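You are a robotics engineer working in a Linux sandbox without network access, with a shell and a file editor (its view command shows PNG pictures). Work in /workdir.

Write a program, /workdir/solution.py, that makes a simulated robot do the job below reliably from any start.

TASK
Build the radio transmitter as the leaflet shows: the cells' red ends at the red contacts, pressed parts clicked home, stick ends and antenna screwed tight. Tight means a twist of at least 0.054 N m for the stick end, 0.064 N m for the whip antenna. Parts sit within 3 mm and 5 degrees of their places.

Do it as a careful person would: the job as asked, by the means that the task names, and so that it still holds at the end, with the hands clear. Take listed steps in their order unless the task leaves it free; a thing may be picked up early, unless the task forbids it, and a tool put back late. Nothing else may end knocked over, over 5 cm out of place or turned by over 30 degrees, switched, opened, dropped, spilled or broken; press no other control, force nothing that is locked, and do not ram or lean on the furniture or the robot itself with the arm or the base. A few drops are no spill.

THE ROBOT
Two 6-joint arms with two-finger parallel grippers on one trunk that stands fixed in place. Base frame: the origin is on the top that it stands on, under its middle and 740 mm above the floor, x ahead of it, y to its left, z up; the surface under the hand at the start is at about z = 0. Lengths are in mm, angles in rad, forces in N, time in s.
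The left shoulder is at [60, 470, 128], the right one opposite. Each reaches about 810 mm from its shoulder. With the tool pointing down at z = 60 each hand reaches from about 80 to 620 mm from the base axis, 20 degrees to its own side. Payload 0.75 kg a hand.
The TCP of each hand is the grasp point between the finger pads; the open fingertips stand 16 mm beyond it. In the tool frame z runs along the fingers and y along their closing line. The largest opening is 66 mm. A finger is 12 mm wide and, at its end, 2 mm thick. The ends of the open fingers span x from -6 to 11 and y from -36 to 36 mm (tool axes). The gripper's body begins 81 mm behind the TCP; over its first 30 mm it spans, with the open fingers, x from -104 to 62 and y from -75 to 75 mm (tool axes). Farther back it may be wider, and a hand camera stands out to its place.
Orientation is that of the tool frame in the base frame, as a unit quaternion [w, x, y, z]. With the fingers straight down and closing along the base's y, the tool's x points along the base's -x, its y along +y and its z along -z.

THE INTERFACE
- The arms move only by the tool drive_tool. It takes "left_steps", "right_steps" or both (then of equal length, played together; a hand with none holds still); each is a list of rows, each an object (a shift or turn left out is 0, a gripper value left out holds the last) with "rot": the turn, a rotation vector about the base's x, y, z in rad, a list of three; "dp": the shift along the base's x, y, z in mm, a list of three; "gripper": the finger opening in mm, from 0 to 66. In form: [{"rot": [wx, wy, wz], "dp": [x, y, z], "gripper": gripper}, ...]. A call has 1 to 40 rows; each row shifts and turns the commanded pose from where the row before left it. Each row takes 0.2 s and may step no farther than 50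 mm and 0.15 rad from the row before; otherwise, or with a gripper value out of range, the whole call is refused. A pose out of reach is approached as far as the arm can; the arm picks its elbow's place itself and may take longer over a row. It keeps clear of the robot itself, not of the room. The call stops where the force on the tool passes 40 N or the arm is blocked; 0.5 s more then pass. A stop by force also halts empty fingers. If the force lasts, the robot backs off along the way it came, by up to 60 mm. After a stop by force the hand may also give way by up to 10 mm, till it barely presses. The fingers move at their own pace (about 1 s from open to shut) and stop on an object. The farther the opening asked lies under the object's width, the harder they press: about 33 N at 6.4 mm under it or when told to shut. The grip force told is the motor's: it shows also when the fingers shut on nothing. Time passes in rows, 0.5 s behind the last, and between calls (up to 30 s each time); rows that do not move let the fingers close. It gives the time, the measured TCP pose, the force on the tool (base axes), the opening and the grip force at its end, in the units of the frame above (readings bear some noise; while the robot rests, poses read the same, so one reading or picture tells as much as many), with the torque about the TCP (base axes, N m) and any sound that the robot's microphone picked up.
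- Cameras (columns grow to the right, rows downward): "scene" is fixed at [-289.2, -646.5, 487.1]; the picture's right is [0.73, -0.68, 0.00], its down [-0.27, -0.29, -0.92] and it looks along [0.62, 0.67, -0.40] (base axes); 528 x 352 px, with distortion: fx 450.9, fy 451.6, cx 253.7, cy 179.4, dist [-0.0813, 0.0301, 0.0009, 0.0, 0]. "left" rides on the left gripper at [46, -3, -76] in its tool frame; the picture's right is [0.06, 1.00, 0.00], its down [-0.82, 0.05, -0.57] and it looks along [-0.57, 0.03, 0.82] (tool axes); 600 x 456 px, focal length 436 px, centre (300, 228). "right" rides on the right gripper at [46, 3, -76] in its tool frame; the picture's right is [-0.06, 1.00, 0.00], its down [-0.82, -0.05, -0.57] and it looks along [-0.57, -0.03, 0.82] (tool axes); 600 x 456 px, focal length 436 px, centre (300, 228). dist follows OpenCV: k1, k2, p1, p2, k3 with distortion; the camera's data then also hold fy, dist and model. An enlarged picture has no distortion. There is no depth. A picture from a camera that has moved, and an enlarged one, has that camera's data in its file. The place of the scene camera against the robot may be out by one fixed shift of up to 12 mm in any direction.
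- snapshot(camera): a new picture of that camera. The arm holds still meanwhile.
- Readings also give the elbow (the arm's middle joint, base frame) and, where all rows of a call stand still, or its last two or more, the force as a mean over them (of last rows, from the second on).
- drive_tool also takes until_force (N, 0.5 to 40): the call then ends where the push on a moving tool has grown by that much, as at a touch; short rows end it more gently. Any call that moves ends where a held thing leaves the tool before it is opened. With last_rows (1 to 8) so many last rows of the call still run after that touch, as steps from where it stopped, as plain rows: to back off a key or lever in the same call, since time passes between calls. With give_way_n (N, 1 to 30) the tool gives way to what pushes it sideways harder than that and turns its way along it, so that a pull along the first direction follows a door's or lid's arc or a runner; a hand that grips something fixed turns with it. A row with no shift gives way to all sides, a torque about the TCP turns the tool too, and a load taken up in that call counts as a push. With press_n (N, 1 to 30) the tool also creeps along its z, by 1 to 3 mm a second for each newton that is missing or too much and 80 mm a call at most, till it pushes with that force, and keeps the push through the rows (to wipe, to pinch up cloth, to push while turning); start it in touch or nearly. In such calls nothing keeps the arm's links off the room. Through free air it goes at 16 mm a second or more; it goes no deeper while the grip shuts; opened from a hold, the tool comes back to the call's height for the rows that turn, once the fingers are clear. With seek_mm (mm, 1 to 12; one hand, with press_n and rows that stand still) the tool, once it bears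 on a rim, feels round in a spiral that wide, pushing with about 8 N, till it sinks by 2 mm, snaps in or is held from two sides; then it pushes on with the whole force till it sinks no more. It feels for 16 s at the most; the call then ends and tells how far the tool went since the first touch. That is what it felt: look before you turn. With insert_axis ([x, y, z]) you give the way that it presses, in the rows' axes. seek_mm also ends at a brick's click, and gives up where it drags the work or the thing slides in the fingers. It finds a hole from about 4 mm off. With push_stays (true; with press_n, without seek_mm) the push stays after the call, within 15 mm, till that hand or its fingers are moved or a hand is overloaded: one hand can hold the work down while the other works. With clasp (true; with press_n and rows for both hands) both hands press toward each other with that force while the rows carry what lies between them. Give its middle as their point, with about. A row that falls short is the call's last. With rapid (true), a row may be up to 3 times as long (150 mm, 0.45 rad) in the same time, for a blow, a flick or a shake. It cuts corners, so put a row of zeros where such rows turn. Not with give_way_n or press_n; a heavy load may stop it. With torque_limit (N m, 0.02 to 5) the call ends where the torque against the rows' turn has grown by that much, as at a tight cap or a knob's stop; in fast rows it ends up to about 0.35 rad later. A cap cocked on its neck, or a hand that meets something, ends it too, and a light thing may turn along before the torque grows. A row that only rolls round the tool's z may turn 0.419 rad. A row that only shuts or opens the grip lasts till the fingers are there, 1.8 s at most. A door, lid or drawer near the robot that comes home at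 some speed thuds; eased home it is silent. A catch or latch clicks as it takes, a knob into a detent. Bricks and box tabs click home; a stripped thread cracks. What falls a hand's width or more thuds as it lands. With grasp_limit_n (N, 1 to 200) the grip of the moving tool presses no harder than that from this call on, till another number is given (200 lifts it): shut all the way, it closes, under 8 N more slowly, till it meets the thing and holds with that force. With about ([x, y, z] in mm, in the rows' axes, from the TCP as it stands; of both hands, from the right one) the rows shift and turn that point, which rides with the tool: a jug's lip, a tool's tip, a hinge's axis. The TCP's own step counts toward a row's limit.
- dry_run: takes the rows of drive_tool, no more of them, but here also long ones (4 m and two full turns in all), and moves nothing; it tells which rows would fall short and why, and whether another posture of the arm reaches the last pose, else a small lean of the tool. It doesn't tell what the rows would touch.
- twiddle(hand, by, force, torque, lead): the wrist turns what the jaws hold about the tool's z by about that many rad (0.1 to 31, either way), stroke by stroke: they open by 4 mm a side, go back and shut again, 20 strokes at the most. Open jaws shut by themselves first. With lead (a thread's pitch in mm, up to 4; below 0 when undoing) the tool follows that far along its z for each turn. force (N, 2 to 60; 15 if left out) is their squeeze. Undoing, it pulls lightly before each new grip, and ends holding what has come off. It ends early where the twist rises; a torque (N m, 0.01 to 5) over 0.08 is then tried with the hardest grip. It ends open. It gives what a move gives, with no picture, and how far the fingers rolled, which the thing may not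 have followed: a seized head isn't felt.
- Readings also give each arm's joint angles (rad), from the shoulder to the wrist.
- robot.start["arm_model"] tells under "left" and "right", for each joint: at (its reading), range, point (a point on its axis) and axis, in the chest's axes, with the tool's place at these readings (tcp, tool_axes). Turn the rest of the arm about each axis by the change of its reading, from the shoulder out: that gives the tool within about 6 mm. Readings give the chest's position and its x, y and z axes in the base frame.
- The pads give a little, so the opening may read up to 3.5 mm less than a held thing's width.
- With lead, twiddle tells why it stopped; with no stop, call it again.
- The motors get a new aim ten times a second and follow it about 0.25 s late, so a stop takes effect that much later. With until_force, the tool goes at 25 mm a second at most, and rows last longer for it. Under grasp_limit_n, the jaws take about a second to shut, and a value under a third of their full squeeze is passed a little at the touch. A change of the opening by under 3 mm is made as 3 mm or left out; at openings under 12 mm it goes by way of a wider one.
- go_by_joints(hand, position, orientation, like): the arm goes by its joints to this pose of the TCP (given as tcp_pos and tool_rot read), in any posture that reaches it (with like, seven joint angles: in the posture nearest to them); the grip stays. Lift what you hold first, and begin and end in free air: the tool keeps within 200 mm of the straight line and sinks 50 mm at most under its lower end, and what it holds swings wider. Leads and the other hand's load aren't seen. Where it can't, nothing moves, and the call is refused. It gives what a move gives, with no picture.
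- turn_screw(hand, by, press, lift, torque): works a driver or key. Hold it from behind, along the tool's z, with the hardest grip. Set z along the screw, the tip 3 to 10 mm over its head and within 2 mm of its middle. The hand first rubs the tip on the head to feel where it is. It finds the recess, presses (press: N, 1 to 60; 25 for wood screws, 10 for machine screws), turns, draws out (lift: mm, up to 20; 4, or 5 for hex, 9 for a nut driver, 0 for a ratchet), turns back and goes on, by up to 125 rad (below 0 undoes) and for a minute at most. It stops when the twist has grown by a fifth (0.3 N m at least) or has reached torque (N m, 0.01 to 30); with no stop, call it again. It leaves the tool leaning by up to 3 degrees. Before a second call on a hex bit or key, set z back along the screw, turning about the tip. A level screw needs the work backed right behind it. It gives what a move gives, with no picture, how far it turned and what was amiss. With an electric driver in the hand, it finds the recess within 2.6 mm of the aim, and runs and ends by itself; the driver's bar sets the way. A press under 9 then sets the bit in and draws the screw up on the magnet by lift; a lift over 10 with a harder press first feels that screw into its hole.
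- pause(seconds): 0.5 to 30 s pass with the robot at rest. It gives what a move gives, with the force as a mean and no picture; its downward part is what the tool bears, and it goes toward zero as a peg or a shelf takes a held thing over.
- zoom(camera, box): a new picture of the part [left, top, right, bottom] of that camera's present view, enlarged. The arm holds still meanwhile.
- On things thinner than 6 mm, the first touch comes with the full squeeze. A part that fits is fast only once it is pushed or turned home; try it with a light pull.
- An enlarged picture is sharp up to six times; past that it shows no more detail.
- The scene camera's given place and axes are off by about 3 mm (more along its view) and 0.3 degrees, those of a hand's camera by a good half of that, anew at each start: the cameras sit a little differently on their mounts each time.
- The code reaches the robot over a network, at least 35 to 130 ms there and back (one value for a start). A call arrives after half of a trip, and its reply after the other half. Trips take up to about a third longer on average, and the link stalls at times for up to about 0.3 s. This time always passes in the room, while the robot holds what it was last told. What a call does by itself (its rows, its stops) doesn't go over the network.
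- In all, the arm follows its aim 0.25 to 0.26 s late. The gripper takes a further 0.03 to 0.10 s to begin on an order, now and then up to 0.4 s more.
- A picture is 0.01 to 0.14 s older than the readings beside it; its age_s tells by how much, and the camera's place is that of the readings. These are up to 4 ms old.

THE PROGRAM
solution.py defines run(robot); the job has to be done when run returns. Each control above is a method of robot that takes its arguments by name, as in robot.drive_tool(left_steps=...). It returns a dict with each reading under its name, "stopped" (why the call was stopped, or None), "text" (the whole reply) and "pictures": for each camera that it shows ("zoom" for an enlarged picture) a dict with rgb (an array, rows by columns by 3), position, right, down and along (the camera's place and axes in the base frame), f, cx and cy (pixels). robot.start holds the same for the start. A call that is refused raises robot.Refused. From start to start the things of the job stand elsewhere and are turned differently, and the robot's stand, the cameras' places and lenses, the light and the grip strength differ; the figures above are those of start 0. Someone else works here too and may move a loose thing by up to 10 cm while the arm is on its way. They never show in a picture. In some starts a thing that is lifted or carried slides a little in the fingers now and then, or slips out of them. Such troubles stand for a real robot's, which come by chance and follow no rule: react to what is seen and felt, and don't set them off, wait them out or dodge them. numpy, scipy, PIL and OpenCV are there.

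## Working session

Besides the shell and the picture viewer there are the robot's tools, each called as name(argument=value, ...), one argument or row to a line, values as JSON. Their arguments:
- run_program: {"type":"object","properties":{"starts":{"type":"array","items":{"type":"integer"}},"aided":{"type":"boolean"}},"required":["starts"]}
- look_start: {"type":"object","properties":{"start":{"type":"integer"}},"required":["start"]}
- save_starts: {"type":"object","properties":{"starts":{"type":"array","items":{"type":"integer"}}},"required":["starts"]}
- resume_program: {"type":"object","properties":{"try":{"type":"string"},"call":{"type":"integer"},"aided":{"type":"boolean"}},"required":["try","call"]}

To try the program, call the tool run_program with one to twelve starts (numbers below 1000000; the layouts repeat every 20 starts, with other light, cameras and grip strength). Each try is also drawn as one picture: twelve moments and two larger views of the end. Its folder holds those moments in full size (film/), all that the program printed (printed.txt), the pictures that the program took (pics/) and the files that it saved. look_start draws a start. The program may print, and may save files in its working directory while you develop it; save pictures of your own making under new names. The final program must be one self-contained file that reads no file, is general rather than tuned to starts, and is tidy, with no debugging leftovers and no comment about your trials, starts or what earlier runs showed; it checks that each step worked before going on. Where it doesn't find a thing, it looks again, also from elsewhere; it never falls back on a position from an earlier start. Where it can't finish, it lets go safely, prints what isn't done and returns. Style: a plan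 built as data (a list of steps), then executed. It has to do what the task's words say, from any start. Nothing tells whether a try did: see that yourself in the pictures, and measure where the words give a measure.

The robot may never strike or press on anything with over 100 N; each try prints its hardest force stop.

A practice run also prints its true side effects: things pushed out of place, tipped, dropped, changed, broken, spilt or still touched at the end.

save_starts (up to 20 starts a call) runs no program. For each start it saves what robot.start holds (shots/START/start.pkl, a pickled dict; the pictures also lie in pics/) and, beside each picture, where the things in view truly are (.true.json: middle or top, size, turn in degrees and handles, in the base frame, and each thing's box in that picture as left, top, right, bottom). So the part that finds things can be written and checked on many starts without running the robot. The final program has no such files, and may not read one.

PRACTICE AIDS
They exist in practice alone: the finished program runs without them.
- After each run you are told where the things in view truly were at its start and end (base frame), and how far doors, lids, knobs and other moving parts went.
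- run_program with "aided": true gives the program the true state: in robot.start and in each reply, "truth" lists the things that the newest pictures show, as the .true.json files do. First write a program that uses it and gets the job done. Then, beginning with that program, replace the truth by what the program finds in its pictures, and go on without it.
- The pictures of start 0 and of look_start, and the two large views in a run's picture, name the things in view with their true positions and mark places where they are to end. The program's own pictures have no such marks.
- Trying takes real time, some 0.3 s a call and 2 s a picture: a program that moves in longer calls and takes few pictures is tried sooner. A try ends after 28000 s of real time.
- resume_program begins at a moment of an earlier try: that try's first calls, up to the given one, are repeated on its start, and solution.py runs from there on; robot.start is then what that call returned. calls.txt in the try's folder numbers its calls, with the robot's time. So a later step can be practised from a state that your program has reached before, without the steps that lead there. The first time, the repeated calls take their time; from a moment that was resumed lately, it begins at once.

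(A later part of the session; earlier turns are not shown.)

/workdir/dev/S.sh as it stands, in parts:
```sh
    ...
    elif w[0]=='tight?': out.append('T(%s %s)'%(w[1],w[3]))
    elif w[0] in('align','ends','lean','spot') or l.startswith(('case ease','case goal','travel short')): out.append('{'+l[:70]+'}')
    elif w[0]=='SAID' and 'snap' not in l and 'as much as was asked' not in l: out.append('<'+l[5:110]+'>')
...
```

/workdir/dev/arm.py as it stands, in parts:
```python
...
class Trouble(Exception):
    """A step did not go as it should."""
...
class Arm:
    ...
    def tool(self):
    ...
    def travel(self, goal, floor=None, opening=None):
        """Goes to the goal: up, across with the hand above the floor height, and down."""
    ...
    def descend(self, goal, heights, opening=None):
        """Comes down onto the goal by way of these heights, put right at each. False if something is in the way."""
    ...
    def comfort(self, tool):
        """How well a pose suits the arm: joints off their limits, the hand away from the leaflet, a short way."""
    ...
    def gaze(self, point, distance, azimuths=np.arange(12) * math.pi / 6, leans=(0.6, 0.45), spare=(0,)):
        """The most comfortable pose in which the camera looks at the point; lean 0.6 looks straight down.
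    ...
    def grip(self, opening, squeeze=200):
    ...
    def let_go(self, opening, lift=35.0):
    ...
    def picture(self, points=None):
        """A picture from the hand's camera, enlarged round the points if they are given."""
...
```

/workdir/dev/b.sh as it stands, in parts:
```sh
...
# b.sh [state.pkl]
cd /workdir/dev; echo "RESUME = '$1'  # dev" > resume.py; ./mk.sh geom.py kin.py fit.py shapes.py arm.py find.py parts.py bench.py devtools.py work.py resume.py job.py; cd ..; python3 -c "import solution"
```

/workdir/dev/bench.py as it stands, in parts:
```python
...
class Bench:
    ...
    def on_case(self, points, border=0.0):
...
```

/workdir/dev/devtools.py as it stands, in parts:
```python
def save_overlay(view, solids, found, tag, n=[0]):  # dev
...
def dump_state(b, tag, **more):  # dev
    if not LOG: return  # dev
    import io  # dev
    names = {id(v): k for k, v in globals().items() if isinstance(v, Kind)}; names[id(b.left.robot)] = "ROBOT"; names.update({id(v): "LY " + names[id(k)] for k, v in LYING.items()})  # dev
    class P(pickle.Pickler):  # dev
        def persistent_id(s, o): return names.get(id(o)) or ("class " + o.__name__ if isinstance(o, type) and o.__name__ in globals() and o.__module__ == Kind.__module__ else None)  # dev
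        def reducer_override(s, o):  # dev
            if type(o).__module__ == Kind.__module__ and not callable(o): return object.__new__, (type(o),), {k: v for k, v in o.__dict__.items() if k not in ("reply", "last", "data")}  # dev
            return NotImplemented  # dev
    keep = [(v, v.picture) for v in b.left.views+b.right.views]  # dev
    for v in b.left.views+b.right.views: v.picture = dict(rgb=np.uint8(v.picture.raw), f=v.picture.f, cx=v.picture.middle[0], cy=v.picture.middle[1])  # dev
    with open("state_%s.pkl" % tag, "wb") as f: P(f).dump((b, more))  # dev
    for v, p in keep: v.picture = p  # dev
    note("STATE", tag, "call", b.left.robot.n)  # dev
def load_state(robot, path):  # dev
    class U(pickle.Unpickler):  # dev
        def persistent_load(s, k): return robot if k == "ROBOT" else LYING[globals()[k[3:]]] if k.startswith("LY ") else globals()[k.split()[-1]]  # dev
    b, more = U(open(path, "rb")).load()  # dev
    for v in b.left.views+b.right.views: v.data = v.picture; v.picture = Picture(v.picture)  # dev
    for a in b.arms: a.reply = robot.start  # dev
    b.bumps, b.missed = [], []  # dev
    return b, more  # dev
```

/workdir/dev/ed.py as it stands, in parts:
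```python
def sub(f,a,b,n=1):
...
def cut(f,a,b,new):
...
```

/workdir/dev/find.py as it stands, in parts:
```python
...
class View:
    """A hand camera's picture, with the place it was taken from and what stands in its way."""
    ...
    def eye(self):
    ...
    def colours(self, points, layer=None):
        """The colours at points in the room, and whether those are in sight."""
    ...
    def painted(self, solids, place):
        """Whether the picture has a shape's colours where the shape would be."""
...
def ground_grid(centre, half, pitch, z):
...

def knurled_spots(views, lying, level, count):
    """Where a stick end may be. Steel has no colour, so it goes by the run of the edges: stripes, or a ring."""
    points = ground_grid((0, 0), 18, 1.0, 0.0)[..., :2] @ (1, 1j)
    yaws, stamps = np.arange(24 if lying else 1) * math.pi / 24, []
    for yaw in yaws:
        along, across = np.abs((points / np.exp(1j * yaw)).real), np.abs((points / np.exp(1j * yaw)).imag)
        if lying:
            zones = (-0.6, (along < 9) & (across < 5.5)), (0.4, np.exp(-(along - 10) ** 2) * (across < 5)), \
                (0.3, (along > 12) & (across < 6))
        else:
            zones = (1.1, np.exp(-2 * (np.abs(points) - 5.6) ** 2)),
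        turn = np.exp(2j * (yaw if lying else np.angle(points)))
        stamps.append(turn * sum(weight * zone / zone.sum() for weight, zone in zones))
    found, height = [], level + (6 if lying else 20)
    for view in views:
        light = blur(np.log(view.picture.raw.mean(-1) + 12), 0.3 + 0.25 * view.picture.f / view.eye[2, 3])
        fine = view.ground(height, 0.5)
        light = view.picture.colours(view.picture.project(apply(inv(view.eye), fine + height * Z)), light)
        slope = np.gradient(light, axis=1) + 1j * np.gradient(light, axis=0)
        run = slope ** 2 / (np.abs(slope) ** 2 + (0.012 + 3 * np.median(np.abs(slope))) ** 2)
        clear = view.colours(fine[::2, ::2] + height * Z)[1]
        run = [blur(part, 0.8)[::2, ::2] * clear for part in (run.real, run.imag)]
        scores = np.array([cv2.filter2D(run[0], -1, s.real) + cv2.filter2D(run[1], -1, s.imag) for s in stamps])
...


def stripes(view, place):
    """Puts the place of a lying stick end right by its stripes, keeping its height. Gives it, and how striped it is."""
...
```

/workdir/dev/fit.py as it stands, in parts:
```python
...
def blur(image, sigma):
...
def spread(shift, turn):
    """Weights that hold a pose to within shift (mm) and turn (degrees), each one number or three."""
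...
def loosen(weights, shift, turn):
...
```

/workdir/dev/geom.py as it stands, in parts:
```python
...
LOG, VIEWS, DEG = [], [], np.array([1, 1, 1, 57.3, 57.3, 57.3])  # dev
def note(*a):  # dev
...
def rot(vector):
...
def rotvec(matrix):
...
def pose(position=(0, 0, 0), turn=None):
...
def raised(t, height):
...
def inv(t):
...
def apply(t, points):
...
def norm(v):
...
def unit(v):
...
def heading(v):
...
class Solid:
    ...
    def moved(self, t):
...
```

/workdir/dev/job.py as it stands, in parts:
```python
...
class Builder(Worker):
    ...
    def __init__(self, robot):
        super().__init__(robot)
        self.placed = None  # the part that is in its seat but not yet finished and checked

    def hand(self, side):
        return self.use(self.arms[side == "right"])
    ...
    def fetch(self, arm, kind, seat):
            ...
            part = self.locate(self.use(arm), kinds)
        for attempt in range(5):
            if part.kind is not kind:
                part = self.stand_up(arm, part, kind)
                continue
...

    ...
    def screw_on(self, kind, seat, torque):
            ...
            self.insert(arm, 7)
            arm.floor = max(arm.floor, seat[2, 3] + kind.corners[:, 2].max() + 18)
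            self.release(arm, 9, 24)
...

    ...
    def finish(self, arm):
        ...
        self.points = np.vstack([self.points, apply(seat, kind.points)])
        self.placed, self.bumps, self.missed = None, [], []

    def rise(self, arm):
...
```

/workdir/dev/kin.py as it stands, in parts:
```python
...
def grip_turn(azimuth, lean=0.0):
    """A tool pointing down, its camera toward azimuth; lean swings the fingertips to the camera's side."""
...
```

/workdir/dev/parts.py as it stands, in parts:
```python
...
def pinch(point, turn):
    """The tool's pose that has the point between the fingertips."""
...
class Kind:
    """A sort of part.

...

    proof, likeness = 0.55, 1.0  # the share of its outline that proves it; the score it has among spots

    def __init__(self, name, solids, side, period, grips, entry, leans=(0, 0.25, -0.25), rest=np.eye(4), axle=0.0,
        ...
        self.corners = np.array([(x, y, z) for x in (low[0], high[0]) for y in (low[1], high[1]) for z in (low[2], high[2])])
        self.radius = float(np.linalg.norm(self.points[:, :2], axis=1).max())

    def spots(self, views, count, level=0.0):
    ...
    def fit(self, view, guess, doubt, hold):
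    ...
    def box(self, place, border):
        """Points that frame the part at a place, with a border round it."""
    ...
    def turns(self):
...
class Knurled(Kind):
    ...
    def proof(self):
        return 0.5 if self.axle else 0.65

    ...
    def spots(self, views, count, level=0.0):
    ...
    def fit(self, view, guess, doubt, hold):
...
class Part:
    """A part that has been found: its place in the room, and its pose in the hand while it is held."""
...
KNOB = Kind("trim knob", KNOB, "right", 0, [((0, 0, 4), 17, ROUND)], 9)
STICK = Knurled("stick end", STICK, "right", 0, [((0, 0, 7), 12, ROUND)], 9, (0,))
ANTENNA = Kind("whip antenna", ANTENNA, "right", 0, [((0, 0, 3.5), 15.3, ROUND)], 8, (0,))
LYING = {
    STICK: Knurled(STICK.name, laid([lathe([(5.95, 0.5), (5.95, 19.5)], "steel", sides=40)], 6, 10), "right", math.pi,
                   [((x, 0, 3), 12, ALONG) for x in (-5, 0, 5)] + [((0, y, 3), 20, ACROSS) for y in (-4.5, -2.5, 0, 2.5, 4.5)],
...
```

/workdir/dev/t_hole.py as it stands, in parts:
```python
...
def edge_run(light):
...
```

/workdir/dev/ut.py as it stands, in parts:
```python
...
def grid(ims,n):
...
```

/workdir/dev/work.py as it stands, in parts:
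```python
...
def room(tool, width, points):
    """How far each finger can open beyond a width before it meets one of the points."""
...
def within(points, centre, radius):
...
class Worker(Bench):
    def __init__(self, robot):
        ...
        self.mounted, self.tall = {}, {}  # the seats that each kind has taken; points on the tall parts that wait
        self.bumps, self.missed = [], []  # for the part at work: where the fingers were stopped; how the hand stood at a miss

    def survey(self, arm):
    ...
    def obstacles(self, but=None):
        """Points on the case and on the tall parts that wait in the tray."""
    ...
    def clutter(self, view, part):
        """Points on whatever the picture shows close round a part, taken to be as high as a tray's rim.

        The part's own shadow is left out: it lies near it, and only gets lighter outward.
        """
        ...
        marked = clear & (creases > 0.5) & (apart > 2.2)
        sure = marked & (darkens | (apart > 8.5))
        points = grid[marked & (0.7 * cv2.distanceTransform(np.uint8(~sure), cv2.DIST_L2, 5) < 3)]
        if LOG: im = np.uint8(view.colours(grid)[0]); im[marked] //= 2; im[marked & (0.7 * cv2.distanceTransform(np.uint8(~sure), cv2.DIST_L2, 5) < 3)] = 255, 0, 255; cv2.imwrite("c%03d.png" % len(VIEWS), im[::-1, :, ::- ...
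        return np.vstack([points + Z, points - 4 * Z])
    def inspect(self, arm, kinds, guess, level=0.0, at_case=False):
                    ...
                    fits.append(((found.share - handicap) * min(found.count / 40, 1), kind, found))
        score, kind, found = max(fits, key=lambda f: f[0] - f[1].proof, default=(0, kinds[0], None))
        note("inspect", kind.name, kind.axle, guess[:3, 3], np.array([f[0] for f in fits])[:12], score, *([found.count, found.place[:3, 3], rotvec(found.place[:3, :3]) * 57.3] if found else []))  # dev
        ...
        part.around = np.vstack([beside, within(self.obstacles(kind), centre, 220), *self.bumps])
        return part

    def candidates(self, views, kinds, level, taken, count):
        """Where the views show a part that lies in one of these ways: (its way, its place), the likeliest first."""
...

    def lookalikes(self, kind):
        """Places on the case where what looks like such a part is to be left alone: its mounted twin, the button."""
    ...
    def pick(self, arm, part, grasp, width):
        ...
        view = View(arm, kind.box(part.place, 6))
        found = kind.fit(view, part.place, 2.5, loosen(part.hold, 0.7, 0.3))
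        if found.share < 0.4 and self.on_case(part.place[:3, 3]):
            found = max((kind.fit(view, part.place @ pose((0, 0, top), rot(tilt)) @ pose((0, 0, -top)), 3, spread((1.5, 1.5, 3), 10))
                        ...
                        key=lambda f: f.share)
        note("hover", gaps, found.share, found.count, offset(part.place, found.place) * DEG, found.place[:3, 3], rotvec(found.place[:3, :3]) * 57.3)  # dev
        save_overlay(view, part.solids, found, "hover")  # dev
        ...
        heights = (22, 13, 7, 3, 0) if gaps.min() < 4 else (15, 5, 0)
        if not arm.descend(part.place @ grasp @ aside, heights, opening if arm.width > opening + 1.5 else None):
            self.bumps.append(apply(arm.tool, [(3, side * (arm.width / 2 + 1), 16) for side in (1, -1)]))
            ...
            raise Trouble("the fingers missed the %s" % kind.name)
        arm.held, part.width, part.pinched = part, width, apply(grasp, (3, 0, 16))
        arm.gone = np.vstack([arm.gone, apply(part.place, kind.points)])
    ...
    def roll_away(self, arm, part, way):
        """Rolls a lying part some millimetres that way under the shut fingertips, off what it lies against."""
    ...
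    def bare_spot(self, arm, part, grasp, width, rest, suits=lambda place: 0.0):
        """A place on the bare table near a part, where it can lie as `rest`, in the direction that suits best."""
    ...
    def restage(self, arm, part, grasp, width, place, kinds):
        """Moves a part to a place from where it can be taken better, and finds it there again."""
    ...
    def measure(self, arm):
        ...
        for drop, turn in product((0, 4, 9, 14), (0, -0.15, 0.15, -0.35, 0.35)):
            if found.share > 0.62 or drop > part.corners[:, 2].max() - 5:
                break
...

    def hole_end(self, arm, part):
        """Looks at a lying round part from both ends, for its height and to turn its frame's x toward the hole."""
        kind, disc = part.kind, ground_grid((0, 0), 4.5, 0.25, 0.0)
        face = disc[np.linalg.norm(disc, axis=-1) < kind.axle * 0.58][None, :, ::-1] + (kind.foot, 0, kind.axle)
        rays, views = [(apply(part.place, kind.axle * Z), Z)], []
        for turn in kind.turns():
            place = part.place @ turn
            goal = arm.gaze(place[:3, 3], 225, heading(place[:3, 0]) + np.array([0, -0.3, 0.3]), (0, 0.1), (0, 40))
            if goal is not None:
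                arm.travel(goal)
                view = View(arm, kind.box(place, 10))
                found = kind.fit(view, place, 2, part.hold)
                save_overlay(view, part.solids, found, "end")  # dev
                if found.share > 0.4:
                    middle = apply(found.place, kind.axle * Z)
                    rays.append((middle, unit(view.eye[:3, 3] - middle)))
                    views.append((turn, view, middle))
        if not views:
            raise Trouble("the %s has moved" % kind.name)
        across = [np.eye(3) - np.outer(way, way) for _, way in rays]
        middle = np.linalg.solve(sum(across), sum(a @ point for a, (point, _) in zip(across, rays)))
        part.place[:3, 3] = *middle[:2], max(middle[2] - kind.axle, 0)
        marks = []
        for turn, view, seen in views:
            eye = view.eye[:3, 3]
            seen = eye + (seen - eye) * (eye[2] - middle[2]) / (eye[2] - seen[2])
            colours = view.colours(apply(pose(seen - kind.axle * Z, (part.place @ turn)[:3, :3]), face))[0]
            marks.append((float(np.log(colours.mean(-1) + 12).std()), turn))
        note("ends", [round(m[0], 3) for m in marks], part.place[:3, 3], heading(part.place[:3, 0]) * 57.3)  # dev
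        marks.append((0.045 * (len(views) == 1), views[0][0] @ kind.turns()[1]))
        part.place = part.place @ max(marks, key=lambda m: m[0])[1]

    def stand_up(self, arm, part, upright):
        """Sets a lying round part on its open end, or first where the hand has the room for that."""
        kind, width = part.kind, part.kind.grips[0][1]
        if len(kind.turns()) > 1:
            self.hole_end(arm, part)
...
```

View /workdir/pics/a.png

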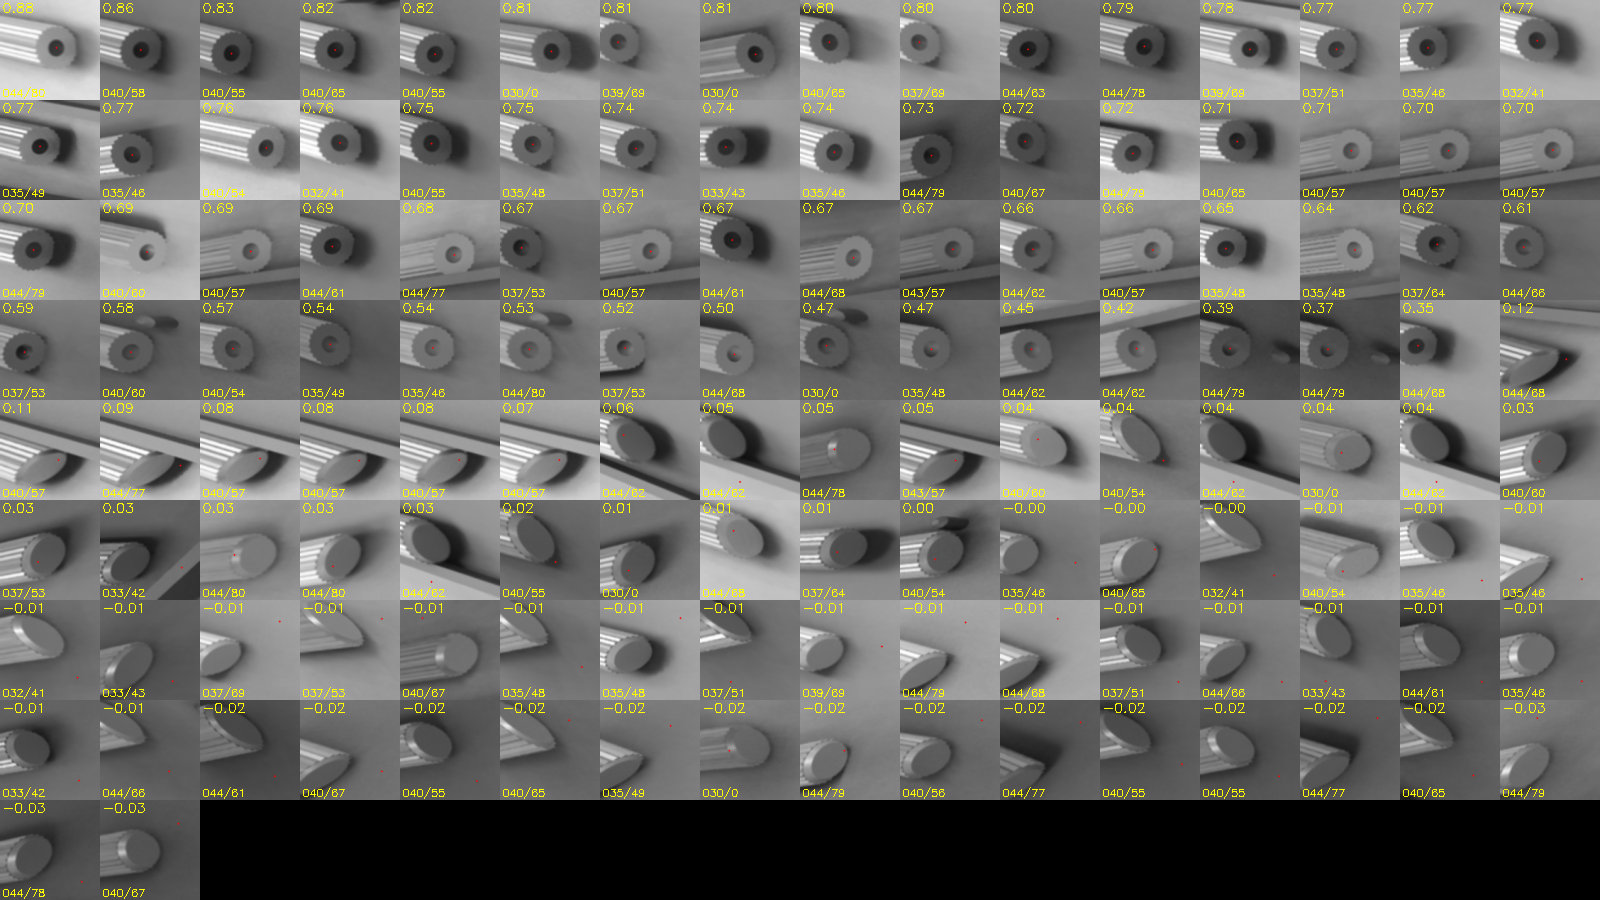

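```bash
cd /workdir/dev; python3 - <<'E'
from ed import *
# find.py
sub('find.py','''def knurled_spots(views''','''def edge_run(light, pitch):
    """The run of the edges in a grid of brightness: complex, at twice their normal's angle, near 1 where they are plain."""
    slope = np.gradient(light, axis=1) + 1j * np.gradient(light, axis=0)
    return slope ** 2 / (np.abs(slope) ** 2 + (0.022 * pitch + 3 * np.median(np.abs(slope))) ** 2)


def holed(view, face, radius):
    """Whether a round hole in a plain face shows near the pose `face`, whose z stands out of that face."""
    light = np.log(view.colours(apply(face, ground_grid((0, 0), 15, 0.2, 0.0)), view.picture.raw)[0].mean(-1) + 12)
    run, points = edge_run(blur(light, 1.0), 0.2), ground_grid((0, 0), 6, 0.2, 0.0)[..., :2] @ (1, 1j)
    rim, plain = np.exp(-8 * (np.abs(points) - radius) ** 2), np.float32(np.abs(np.abs(points) - radius - 1.6) < 0.6)
    stamp = rim / rim.sum() * np.exp(2j * np.angle(points))
    score = cv2.filter2D(run.real, -1, stamp.real) + cv2.filter2D(run.imag, -1, stamp.imag) \\
        - cv2.filter2D(np.abs(run), -1, plain / plain.sum())
    note("   holed", float(score[30:-30, 30:-30].max()))  # dev
    return float(score[30:-30, 30:-30].max()) > 0.23


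def fluted(view, place):
    """How plainly the side of an upright stick end shows its stripes."""
    angles, heights = np.meshgrid(heading((inv(place) @ view.eye)[:3, 3]) + np.linspace(-0.9, 0.9, 110), np.linspace(3, 16, 40))
    side = np.dstack([6 * np.cos(angles), 6 * np.sin(angles), heights])
    light = view.colours(apply(place, side), view.picture.raw)[0].mean(-1)
    ripple = light - cv2.GaussianBlur(light, (15, 1), 2.5)
    upper, lower = ripple[:20].mean(0), ripple[20:].mean(0)
    alike = np.convolve(upper * lower, np.ones(16), "valid") / (np.convolve(upper ** 2 + lower ** 2, np.ones(16), "valid") / 2 + 0.5)
    return float(alike.mean())


def knurled_spots(views''')
sub('find.py','''        slope = np.gradient(light, axis=1) + 1j * np.gradient(light, axis=0)
        run = slope ** 2 / (np.abs(slope) ** 2 + (0.012 + 3 * np.median(np.abs(slope))) ** 2)
        clear = view.colours(fine[::2, ::2] + height * Z)[1]''','''        run, clear = edge_run(light, 0.5), view.colours(fine[::2, ::2] + height * Z)[1]''')
# parts.py
sub('parts.py','''    proof, likeness = 0.55, 1.0  # the share of its outline that proves it; the score it has among spots
''','''    proof, likeness = 0.55, 1.0  # the share of its outline that proves it; the score it has among spots
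''')
sub('parts.py',"return 0.5 if self.axle else 0.65","return 0.5 if self.axle else 0.3")
sub('parts.py','''LYING = {
''','''BORES = {STICK.name: 2.2, KNOB.name: 2.9}
UPTURNED = {kind: Kind(kind.name, [kind.solids[0].moved(pose(Z * kind.height, rot(X * math.pi)))], "right", 0, kind.grips, 0)
            for kind in (STICK, KNOB)}
LYING = {
''')
sub('parts.py',"        self.radius = float(np.linalg.norm(self.points[:, :2], axis=1).max())","        self.radius, self.height = float(np.linalg.norm(self.points[:, :2], axis=1).max()), high[2]")
sub('job.py',"kind.corners[:, 2].max() + 18","kind.height + 18")
sub('work.py',"drop > part.corners[:, 2].max() - 5","drop > part.kind.height - 5")
# clutter
sub('work.py','''        sure = marked & (darkens | (apart > 8.5))
        points = grid[marked & (0.7 * cv2.distanceTransform(np.uint8(~sure), cv2.DIST_L2, 5) < 3)]
        if LOG: im = np.uint8(view.colours(grid)[0]); im[marked] //= 2; im[marked & (0.7 * cv2.distanceTransform(np.uint8(~sure), cv2.DIST_L2, 5) < 3)] = 255, 0, 255;''','''        sure = np.uint8(marked & (darkens | (apart > 8.5)))
        lines = cv2.HoughLinesP(np.uint8(marked), 1, math.pi / 180, 30, minLineLength=45, maxLineGap=12)
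        for x0, y0, x1, y1 in [] if lines is None else lines.reshape(-1, 4):
            if max(apart[y0, x0], apart[y1, x1]) > 13:
                cv2.line(sure, (x0, y0), (x1, y1), 1)
        points = grid[marked & (0.7 * cv2.distanceTransform(1 - sure, cv2.DIST_L2, 5) < 3)]
        if LOG: im = np.uint8(view.colours(grid)[0]); im[marked] //= 2; im[marked & (0.7 * cv2.distanceTransform(1 - sure, cv2.DIST_L2, 5) < 3)] = 255, 0, 255;''')
sub('work.py',"The part's own shadow is left out: it lies near it, and only gets lighter outward.","The part's own shadow is left out: it lies near it, gets lighter outward and doesn't run on in a straight line.")
cut('work.py','        score, kind, found = max(fits, key=lambda f: f[0] - f[1].proof','    def lookalikes','''        note("inspect", kinds[0].name, kinds[0].axle, guess[:3, 3], np.array([f[0] for f in fits])[:12], *[x for s, k, f in [max(fits, key=lambda f: f[0])] for x in (s, f.count, f.place[:3, 3], rotvec(f.place[:3, :3]) * 57.3)] if fits else [])  # dev
        fits and save_overlay(view, max(fits, key=lambda f: f[0])[1].solids, max(fits, key=lambda f: f[0])[2], "inspect")  # dev
        bests = [max((f for f in fits if f[1] is kind), key=lambda f: f[0], default=(0, kind, None)) for kind in kinds]
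        for score, kind, found in sorted(bests, key=lambda f: (f[1] is STICK, -f[0])):
            if score < 0.3 or not view.painted(kind.solids, found.place):
                continue
            part = Part(kind, found.place, found.hold)
            if kind in UPTURNED and holed(view, raised(found.place, kind.height), BORES[kind.name]):
                part = Part(UPTURNED[kind], found.place, found.hold)
            elif score < kind.proof - 0.1 * at_case:
                continue
            beside = apply(self.case, self.points) if at_case else self.clutter(view, part)
            part.around = np.vstack([beside, within(self.obstacles(kind), centre, 220), *self.bumps])
            if kind is not STICK or self.side_look(arm, part):
                return part
        return None

    def refit(self, view, part):
        """Fits a part, which has been seen from above, in a view from the side. On the case it may stand aslant."""
        found = part.kind.fit(view, part.place, 2.5, loosen(part.hold, 0.7, 0.3))
        if found.share < 0.5 and self.on_case(part.place[:3, 3]):
            top = part.kind.height * Z
            for tilt in X, Y, -X, -Y:
                other = part.kind.fit(view, part.place @ pose(top, rot(0.2 * tilt)) @ pose(-top), 3, spread((1.5, 1.5, 3), 10))
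                found = max(found, other, key=lambda f: f.share)
        return found

    def side_look(self, arm, part):
        """Whether what looks like an upright stick end from above is one from the side, too."""
        goal = arm.gaze(apply(part.place, 10 * Z), 215, leans=(0, 0.15), spare=(0, 40))
        if goal is None or len(within(self.lookalikes(STICK), part.place[:3, 3], 10)):
            return False
        arm.travel(goal)
        view = View(arm, part.kind.box(part.place, 10))
        found = self.refit(view, part)
        part.place, part.hold = found.place, found.hold
        note("side", found.share, fluted(view, found.place), found.place[:3, 3], rotvec(found.place[:3, :3]) * 57.3)  # dev
        save_overlay(view, part.solids, found, "side")  # dev
        return found.share > 0.35 and found.share + fluted(view, found.place) > 0.85

    def candidates(self, views, kinds, level, taken, count):
        """Where the views show a part that lies in one of these ways: (its way, its place), the likeliest first.

        Places count for less where it has been looked for in vain, and where the leaflet's drawings are.
        """
        found = []
        for kind in kinds:
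            free = []
            for score, at in kind.spots(views, 30, level):
                doubts = len(within(self.vain, at[:3, 3], 12)) + (at[0, 3] > 440 and abs(at[1, 3]) < 330)
                if not len(within(taken, at[:3, 3], 8)):
                    free.append((score * 0.65 ** doubts / kind.likeness, kind, at))
            free.sort(key=lambda c: -c[0])
            found += [c for c in free[:count] if c[0] > 0.7 * free[0][0]]
        note("candidates", level, [(round(s, 2), k.axle, at[:2, 3].round()) for s, k, at in found])  # dev
        return [(kind, at) for _, kind, at in sorted(found, key=lambda c: -c[0])]

''')
sub('work.py','''                return part
        raise Trouble("the %s is not to be seen"''','''                return part
            self.vain = np.vstack([self.vain, at[:3, 3]])
        raise Trouble("the %s is not to be seen"''')
sub('work.py','''        self.bumps, self.missed = [], []  # for the part at work: where the fingers were stopped; how the hand stood at a miss
''','''        self.forget()

    def forget(self):
        """Clears what has been learnt the hard way about the part at work."""
        self.vain = np.zeros((0, 3))  # where it was looked for in vain
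        self.bumps = []  # where the fingers met something beside it
        self.missed = []  # how the hand stood when it missed its seat
''')
sub('job.py',"        self.placed, self.bumps, self.missed = None, [], []\n","        self.placed = None\n        self.forget()\n")
sub('devtools.py',"b.bumps, b.missed = [], []","b.forget()")
sub('devtools.py',"for k, v in LYING.items()})","for k, v in LYING.items()}); names.update({id(v): 'UP' for v in UPTURNED.values()})")
cut('work.py','''        found = kind.fit(view, part.place, 2.5, loosen(part.hold, 0.7, 0.3))
        if found.share < 0.4 and''','        note("hover"','''        found = self.refit(view, part)
''')
cut('work.py','        if not arm.descend(part.place @ grasp @ aside, heights','        arm.held, part.width, part.pinched','''        down = arm.descend(part.place @ grasp @ aside, heights, opening if arm.width > opening + 1.5 else None)
        tips = apply(arm.tool, [(3, side * (opening / 2 + 1), 16) for side in (1, -1)])
        part.in_hand = inv(arm.tool) @ part.place
        part.in_hand[1, 3] -= apply(part.in_hand, grasp[:3, 3])[1]
        if down:
            arm.grip(0)
            note("gripped", arm.width, width, arm.force)  # dev
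        if not down or not -4.5 < arm.width - width < 0.8:
            self.bumps.append(np.vstack([tips + height * Z for height in (0, 4)]))
            arm.let_go(opening, 30)
            if kind.axle and abs(gaps[0] - gaps[1]) > 1 and abs(grasp[1, 1]) > 0.9:
                self.roll_away(arm, part, arm.tool[:3, 1] * np.sign(gaps[0] - gaps[1]))
            raise Trouble("the fingers don't get hold of the %s" % kind.name)
''')
cut('work.py','    def hole_end(self','    def stand_up','''    def hole_end(self, arm, part):
        """Looks at a lying round part from both ends, for its height and to turn its frame's x toward the hole."""
        kind, rays, votes = part.kind, [(apply(part.place, part.kind.axle * Z), Z)], []
        for turn, way in zip(kind.turns(), (1, -1)):
            place = part.place @ turn
            goal = arm.gaze(place[:3, 3], 225, heading(place[:3, 0]) + np.array([0, -0.3, 0.3]), (0, 0.1), (0, 40))
            if goal is not None:
                arm.travel(goal)
                view = View(arm, kind.box(place, 10))
                found = kind.fit(view, place, 2, part.hold)
                save_overlay(view, part.solids, found, "end")  # dev
                hole = holed(view, place @ pose((kind.foot, 0, kind.axle), rot(Y * math.pi / 2)), BORES[kind.name])
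                if hole or found.share > 0.4:
                    votes.append(way * (2 if hole else -1))
                if found.share > 0.4:
                    middle = apply(found.place, kind.axle * Z)
                    rays.append((middle, unit(view.eye[:3, 3] - middle)))
        if len(rays) < 2:
            raise Trouble("the %s has moved" % kind.name)
        across = [np.eye(3) - np.outer(way, way) for _, way in rays]
        middle = np.linalg.solve(sum(across), sum(a @ point for a, (point, _) in zip(across, rays)))
        part.place[:3, 3] = *middle[:2], max(middle[2] - kind.axle, 0)
        note("ends", votes, part.place[:3, 3], heading(part.place[:3, 0]) * 57.3)  # dev
        part.place = part.place @ kind.turns()[sum(votes) < 0]

    def lay_down(self, arm, part, upright):
        """Tips a round part that stands on its head over onto its side."""
        point, width, _ = part.kind.grips[0]
        grasp = pinch(point, grip_turn(0, -0.55))
        part.place = max((part.place @ turn for turn in part.kind.turns()),
                         key=lambda at: min(arm.comfort(raised(at @ grasp, height)) for height in (0, 35))
                         + 0.1 * min(room(at @ grasp, width, part.around).min(), 4))
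        place = self.bare_spot(arm, part, grasp, width, pose(Z * width / 2 * math.sin(1.15), rot(-Y * 1.15)))
        return self.restage(arm, part, grasp, width, place, [LYING[upright], upright])

''')
sub('job.py','''        for attempt in range(5):
            if part.kind is not kind:
                part = self.stand_up(arm, part, kind)''','''        for attempt in range(6):
            if part.kind is not kind:
                part = (self.stand_up if part.kind.axle else self.lay_down)(arm, part, kind)''')
E
grep -n "gripped" ../runs/04[04]*/log.txt | awk '{d=$2-$3; k=$3; if(!(k in mn)||d<mn[k])mn[k]=d; if(!(k in mx)||d>mx[k])mx[k]=d; n[k]++} END{for(k in n)print k,n[k],mn[k],mx[k]}' | sort -n; sed -i "s/    elif w\[0\] in('align','ends','lean','spot')/    elif w[0] in('align','ends','lean','spot','side','holed')/" S.sh; ./b.sh /workdir/runs/044_start66/state_13.pkl
```

```text
3 27 -0.5 -0.3
12 74 -2 1.9
15.3 13 -2.3 -1.4
17 38 -2.2 1.7
17.7 48 -1.2 -0.6
20 4 -0.8 -0.6
24 21 -1 -0.8
26.1 8 -1.3 -1.1
29.8 7 -1 -0.8
34.1 12 -1.4 -1.1
45.8 42 -1 -0.7
58 13 -1.2 -1
```

```bash
cd /workdir; ls; ls dev; wc -l dev/*.py solution.py; cat dev/b.sh
```

```text
dev
pics
runs
shots
solution.py
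start0
tab.py
L.sh
S.sh
T.sh
arm.py
b.sh
ba0.py
base.py
bench.py
cams0.pkl
case_par.pkl
case_par2.pkl
dbg.py
devtools.py
dq_006_start0_left.pkl
dq_006_start0_right.pkl
dq_006_start1_left.pkl
dq_006_start1_right.pkl
dq_006_start8_left.pkl
dq_006_start8_right.pkl
dry2.pkl
dry2.py
e1.py
e10.py
e11.py
e2.py
e3.py
e4.py
e5.py
e6.py
e7.py
e8.py
e9.py
ed.py
find.py
fit.py
geom.py
job.py
k1.pkl
k1.py
k2.py
k3.py
k4.py
k5.py
k6.py
k7.py
kin.py
kin0.py
ly0.pkl
ly1.pkl
m_case.py
m_case2.py
m_finger.py
m_finger2.py
m_parts.py
mk.sh
old
old2
parts.py
plot.py
resume.py
shapes.py
sheet.py
t2.py
t3.py
t4.py
t5.py
t_case.py
t_cr.py
t_hole.py
t_ly.py
t_ly2.py
t_ly3.py
t_mod.py
t_parts.py
t_stick.py
t_stick2.py
t_stick3.py
t_stick4.py
t_stick5.py
ut.py
work.py
   286 dev/arm.py
    54 dev/ba0.py
    39 dev/base.py
   124 dev/bench.py
    55 dev/dbg.py
    41 dev/devtools.py
    17 dev/dry2.py
    33 dev/e1.py
    15 dev/e10.py
    15 dev/e11.py
    80 dev/e2.py
    15 dev/e3.py
    17 dev/e4.py
    33 dev/e5.py
    15 dev/e6.py
    28 dev/e7.py
    15 dev/e8.py
    35 dev/e9.py
     4 dev/ed.py
   207 dev/find.py
   178 dev/fit.py
   174 dev/geom.py
   295 dev/job.py
    21 dev/k1.py
    35 dev/k2.py
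    29 dev/k3.py
    34 dev/k4.py
    11 dev/k5.py
    22 dev/k6.py
     8 dev/k7.py
    52 dev/kin.py
    19 dev/kin0.py
    37 dev/m_case.py
    11 dev/m_case2.py
    19 dev/m_finger.py
    14 dev/m_finger2.py
    56 dev/m_parts.py
   130 dev/parts.py
     7 dev/plot.py
     1 dev/resume.py
    68 dev/shapes.py
     7 dev/sheet.py
     6 dev/t2.py
    24 dev/t3.py
     5 dev/t4.py
    11 dev/t5.py
    19 dev/t_case.py
    10 dev/t_cr.py
    29 dev/t_hole.py
    25 dev/t_ly.py
     9 dev/t_ly2.py
    19 dev/t_ly3.py
    26 dev/t_mod.py
    13 dev/t_parts.py
    19 dev/t_stick.py
    17 dev/t_stick2.py
    18 dev/t_stick3.py
    16 dev/t_stick4.py
    18 dev/t_stick5.py
    12 dev/ut.py
   494 dev/work.py
  2039 solution.py
  5185 total
#!/bin/bash
# b.sh [state.pkl]
cd /workdir/dev; echo "RESUME = '$1'  # dev" > resume.py; ./mk.sh geom.py kin.py fit.py shapes.py arm.py find.py parts.py bench.py devtools.py work.py resume.py job.py; cd ..; python3 -c "import solution"
```

```bash
cd /workdir; cat dev/job.py
```

```text
from work import *

# ---------------------------------------------------------------- building

ROLL_RANGE = 2.7  # the wrist screws from minus this to plus this
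FREE_RUN, THREAD = 15.8, 19.5  # the threads are three turns long: they run freely for so many rad, and end within so many


class Builder(Worker):
    """The plan's actions. Each checks its work and raises Trouble if that is amiss."""

    def __init__(self, robot):
        super().__init__(robot)
        self.placed = None  # the part that is in its seat but not yet finished and checked

    def hand(self, side):
        return self.use(self.arms[side == "right"])

    def learn(self, side):
        arm, before = self.hand(side), self.case
        self.study_case(arm, [(1.5, 0.5), (-1.5, 0.5), (0, 0.1), (2.4, 0.1), (-2.4, 0.1)])
        if self.other(arm).sightings:
            self.align(arm, before)
        self.survey(arm)

    def free_seats(self):
        """The seats that are still to be filled, in their order, each with its arm."""
        seats = [(self.arms[step.details["kind"].side == "right"], step.details["seat"]) for step in PLAN if "seat" in step.details]
        return seats[sum(map(len, self.mounted.values())):]

    def settle_case(self, margin):
        """Has the case where the arms reach all of its free seats with that margin, or as nearly as there is room."""
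        seats = self.free_seats()
        for attempt in range(3):
            now = *self.case[:2, 3], heading(self.case[:3, 0])
            note("case ease", self.ease(now, seats).min(), self.case[:3, 3], heading(self.case[:3, 0]) * 57.3) if margin or self.ease(now, seats).min() < 8 else 0  # dev
            if self.ease(now, seats).min() > margin:
                return
            goal = self.best_place(seats)
            if self.reach(goal, seats) < self.reach(now, seats) + 5:
                return
            self.move_case(goal)

    def fetch(self, arm, kind, seat):
        """Gets a part into the hand so that it can go to its seat."""
        if arm.held:
            return
        self.settle_case(0)
        kinds = [kind, LYING[kind]] if kind in LYING else [kind]
        part = self.locate(self.use(arm), kinds)
        if self.hemmed_in(part):
            self.move_case(self.best_place(self.free_seats(), part.place[:3, 3]))
            part = self.locate(self.use(arm), kinds)
        for attempt in range(6):
            if part.kind is not kind:
                part = (self.stand_up if part.kind.axle else self.lay_down)(arm, part, kind)
                continue
            score, grasp, width, turned_seat = self.choose(arm, part, seat)
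            alone, easy, easy_width = self.grasps(arm, part)[0]
            if score > (alone - 0.25 if attempt < 2 else min(alone - 0.25, -0.6)):
                part.seat = turned_seat
                return self.pick(arm, part, grasp, width)
            serving = sorted(((self.fitting(arm, kind, seat, *way)[0], way[0]) for way in kind.grasps()),
                             key=lambda s: -s[0])[:6]
            place = self.bare_spot(arm, part, easy, easy_width, kind.rest,
                                   lambda at: max(score + arm.comfort(at @ grasp) for score, grasp in serving))
            part = self.restage(arm, part, easy, easy_width, place, kinds)
        raise Trouble("the %s can't be taken the right way" % kind.name)

    def insert(self, arm, force):
        """Brings the held part to its seat and pushes it in."""
        part = arm.held
        entered = max(3.5, part.kind.entry * 0.55)
        for attempt in range(2):
            arm.heard = []
            height = arm.press(self.present(arm, part.seat)[2, 3], entered, force)
            note("pressed", height, arm.heard)  # dev
            if height < entered or arm.clicked():
                return
            arm.shift((part.kind.entry + 20) * Z, pace=5)
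        self.missed.append((inv(self.case) @ arm.tool)[:3, 0])
        raise Trouble("the %s doesn't enter its seat" % part.kind.name)

    def click_in(self, kind, seat):
        arm = self.hand(kind.side)
        if not self.placed:
            self.fetch(arm, kind, seat)
            self.insert(arm, 34)
            if not arm.clicked():
                arm.press(arm.tool[2, 3], 4, 40)
            self.release(arm, 6, 35)
            if not arm.clicked():
                self.give_up_part(arm, "doesn't click home")
        self.finish(arm)

    def lay_in(self, kind, seat):
        arm = self.hand(kind.side)
        if not self.placed:
            self.fetch(arm, kind, seat)
            self.insert(arm, 12)
            self.release(arm, 6, 35)
        self.finish(arm)

    def screw_on(self, kind, seat, torque):
        arm = self.hand(kind.side)
        if not self.placed:
            self.fetch(arm, kind, seat)
            self.insert(arm, 7)
            arm.floor = max(arm.floor, seat[2, 3] + kind.height + 18)
            self.release(arm, 9, 24)
        part = self.placed
        if not part.tight and not self.sits(arm, raised(part.seat, 1.5), 5, 9):
            self.give_up_part(arm, "doesn't stand on its thread")
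        while not part.tight:
            if part.turned > 55:
                raise Trouble("the %s doesn't get tight" % kind.name)
            self.regrip(arm, part)
            self.stroke(arm, part, torque)
        self.finish(arm)

    def release(self, arm, wider, lift):
        self.placed = arm.held
        arm.let_go(self.placed.width + wider, lift)

    def regrip(self, arm, part):
        """Winds the wrist back, sees where the case has crept to, and grips the part on its thread.

        The squeeze is set so that the fingers slip well before the thread could strip.
        """

        def grasp():
            point, turn = apply(self.case @ part.seat, 5 * Z), grip_turn(0)
            roll = backward(arm.side, pinch(point, turn))[5] - arm.bias[5]
            return pinch(point, turn @ rot(Z * (-ROLL_RANGE - roll)))

        go = arm.move if norm(offset(arm.tool, grasp())[:2]) < 20 else arm.travel
        go(raised(grasp(), 24), opening=part.width + 24)
        self.sight(arm, [(part.solids, self.case @ part.seat)])
        if not arm.descend(grasp(), (14, 7, 3, 0), part.width + 10):
            raise Trouble("the fingers met something beside the %s" % part.kind.name)
        arm.grip(0, 25 if part.turned < 26 else 33)
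        note("regrip", arm.width, offset(grasp(), arm.tool) * DEG)  # dev
        if abs(arm.width - part.width) > 3:
            missing = arm.width < 6
            arm.let_go(part.width + 10)
            if missing:
                self.give_up_part(arm, "has left its thread")
            raise Trouble("the fingers missed the %s" % part.kind.name)
        part.in_hand, arm.held = inv(arm.tool) @ self.case @ part.seat, part

    def stroke(self, arm, part, torque):
        """Turns the gripped part through the wrist's range, or till it is tight, and lets go.

        It is tight when a torque over the one wanted has stopped the wrist twice, or when the fingers, which hold
        more than that, slip round it at the thread's end and so work their way down.
        """
        lead, top = arm.lean(4), 0.0
        while arm.read[5] < ROLL_RANGE - 0.3 and not part.tight:
            roll, ending = arm.read[5], part.turned > FREE_RUN
            stopped = arm.twist(min(0.9 if ending else 1.8, ROLL_RANGE - roll), lead, ending * (torque + 0.02))
            part.turned, part.stops, top = part.turned + arm.read[5] - roll, part.stops + stopped, max(top, arm.tool[2, 3])
            part.tight = part.stops > 1 or (part.turned > THREAD and top - arm.tool[2, 3] > 2.8)
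            note("   twist", part.turned, arm.reply[arm.side + "_torque"][2], arm.tool[:3, 3], arm.force, arm.width, "STOP" * stopped)  # dev
            if stopped and not part.tight:
                lead = arm.lean(4)
        if not part.tight:
            arm.lean(-4)
        arm.let_go(part.width + 9, 35 if part.tight else 24)

    def give_up_part(self, arm, why):
        """Takes the placed part to be loose again, so that it is looked for on the case."""
        name, self.placed = self.placed.kind.name, None
        arm.lost[name] = self.case[:3, 3]
        raise Trouble("the %s %s" % (name, why))

    def sits(self, arm, seat, shift, tilt):
        """Whether the placed part is within so many mm and degrees of a seat, seen from here or else from above."""
        kind = self.placed.kind
        for afresh in False, True:
            if afresh:
                goal = arm.gaze(apply(self.case @ seat, kind.corners.mean(0)), 200, leans=(0.45, 0.3, 0.6), spare=(0, 50))
                arm.travel(arm.tool if goal is None else goal, opening=66)
            self.sight(arm, [(kind.solids, self.case @ seat)])
            place = self.case @ seat
            view = View(arm, kind.box(place, 10))
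            found = max((view.fit(kind.solids, place, doubt, spread((2, 2, 1), 2), 5, [(self.solids, self.case)])
                         for doubt in (1, 2.5)), key=lambda f: f.share - 0.06 * norm(offset(place, f.place)[:3]))
            miss = offset(seat, inv(self.case) @ found.place)
            note("set", found.share, found.count, miss * DEG)  # dev
            save_overlay(view, kind.solids, found, "set")  # dev
            if found.share > (0.3 if afresh else 0.45) and norm(miss[:3]) < shift and norm(miss[3:5]) < math.radians(tilt):
                return True
        return False

    def finish(self, arm):
        """Checks the placed part and counts it as a piece of the case from now on."""
        kind, seat = self.placed.kind, self.placed.seat
        if not self.sits(arm, seat, 3, 5):
            self.give_up_part(arm, "doesn't sit right")
        self.mounted.setdefault(kind, []).append(seat)
        self.solids = self.solids[len(CASE_FLOOR) * (kind is PLATE):] + [solid.moved(seat) for solid in kind.solids]
        self.points = np.vstack([self.points, apply(seat, kind.points)])
        self.placed = None
        self.forget()

    def rise(self, arm):
        """Gets the hand up out of the work; a part that is in its seat stays there."""
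        if arm.held and arm.held is self.placed:
            arm.let_go(arm.held.width + 9)
        arm.move(raised(arm.tool, max(0.0, arm.floor + arm.lowest(arm.tool) - arm.tool[2, 3])), pace=15)

    def regroup(self, thorough):
        """After a trouble: gets the hand clear and takes stock. A held part is kept unless it is to be thorough."""
        arm = self.busy
        arm.stale = True
        self.rise(arm)
        if arm.held and arm.held.seat is None:
            self.put_aside(arm)
        if arm.held:
            self.use(self.other(arm))
        else:
            self.find_case(arm)
        for arm in self.arms:
            if arm.held and thorough:
                self.put_aside(self.use(arm))
        if self.left.views and self.right.views:
            self.settle_case(0)

    def withdraw(self):
        self.rise(self.busy)
        for arm in sorted(self.arms, key=lambda a: a is not self.busy):
            if arm.held:
                self.put_aside(arm)
            self.park(arm)


# ---------------------------------------------------------------- the plan


class Step:
    def __init__(self, name, action, **details):
        self.name, self.action, self.details = name, action, details


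PLAN = [
    Step("look round with the left hand", Builder.learn, side="left"),
    Step("look round with the right hand", Builder.learn, side="right"),
    Step("set the case within reach", Builder.settle_case, margin=10),
    Step("first cell", Builder.click_in, kind=CELL, seat=flat(-42, -38, 10.3)),
    Step("second cell", Builder.click_in, kind=CELL, seat=flat(42, -38, 10.3)),
    Step("radio module", Builder.click_in, kind=MODULE, seat=flat(0, 16, 6.5)),
    Step("red gimbal", Builder.lay_in, kind=RED, seat=flat(-50, 20, 6.5)),
    Step("blue gimbal", Builder.lay_in, kind=BLUE, seat=flat(50, 20, 6.5)),
    Step("face plate", Builder.click_in, kind=PLATE, seat=flat(0, 0, 30)),
    Step("screen", Builder.click_in, kind=SCREEN, seat=flat(0, -36, 33.1)),
    Step("first trim knob", Builder.click_in, kind=KNOB, seat=flat(-74, 54, 35)),
    Step("second trim knob", Builder.click_in, kind=KNOB, seat=flat(74, 54, 35)),
    Step("first stick end", Builder.screw_on, kind=STICK, seat=flat(-50, 20, 42.1), torque=0.054),
    Step("second stick end", Builder.screw_on, kind=STICK, seat=flat(50, 20, 42.1), torque=0.054),
    Step("whip antenna", Builder.screw_on, kind=ANTENNA, seat=flat(0, 54, 35.1), torque=0.064),
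]
TRIES = 6


def carry_out(builder, step):
    """Does one step of the plan, again after a trouble. False if it can't be done."""
    for attempt in range(TRIES):
        try:
            if attempt:
                builder.regroup(thorough=attempt > 1)
            step.action(builder, **step.details)
            return True
        except (Trouble, builder.left.robot.Refused) as trouble:
            print("%s: %s" % (step.name, trouble))
            note("TROUBLE", step.name, trouble)  # dev
    return False


def run(robot):
    robot = Counted(robot); LOG.append(open("log.txt", "w")); t0, c0 = time.time(), time.process_time()  # dev
    if RESUME: robot.start = dict(robot.start, pictures=pickle.load(open("/workdir/shots/0/start.pkl", "rb"))["pictures"])  # dev
    builder = Builder(robot)
    todo = list(PLAN)
    if RESUME: builder, more = load_state(robot, RESUME); todo = PLAN[more["n"]:]  # dev
    while todo:
        note("=====", todo[0].name, "real", round(time.time() - t0), "cpu", round(time.process_time() - c0), "sim", robot.t, "MB", resource.getrusage(0).ru_maxrss // 1000); dump_state(builder, len(PLAN) - len(todo), n=len(PLAN) - len(todo))  # dev
        if not carry_out(builder, todo[0]):
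            break
        todo.pop(0)
    try:
        builder.withdraw()
    except (Trouble, robot.Refused) as trouble:
        print("clearing the hands: %s" % trouble)
    print("not done: " + ", ".join(step.name for step in todo) if todo else "the transmitter is built")
    note("===== end real", round(time.time() - t0), "cpu", round(time.process_time() - c0), "sim", robot.t)  # dev
```

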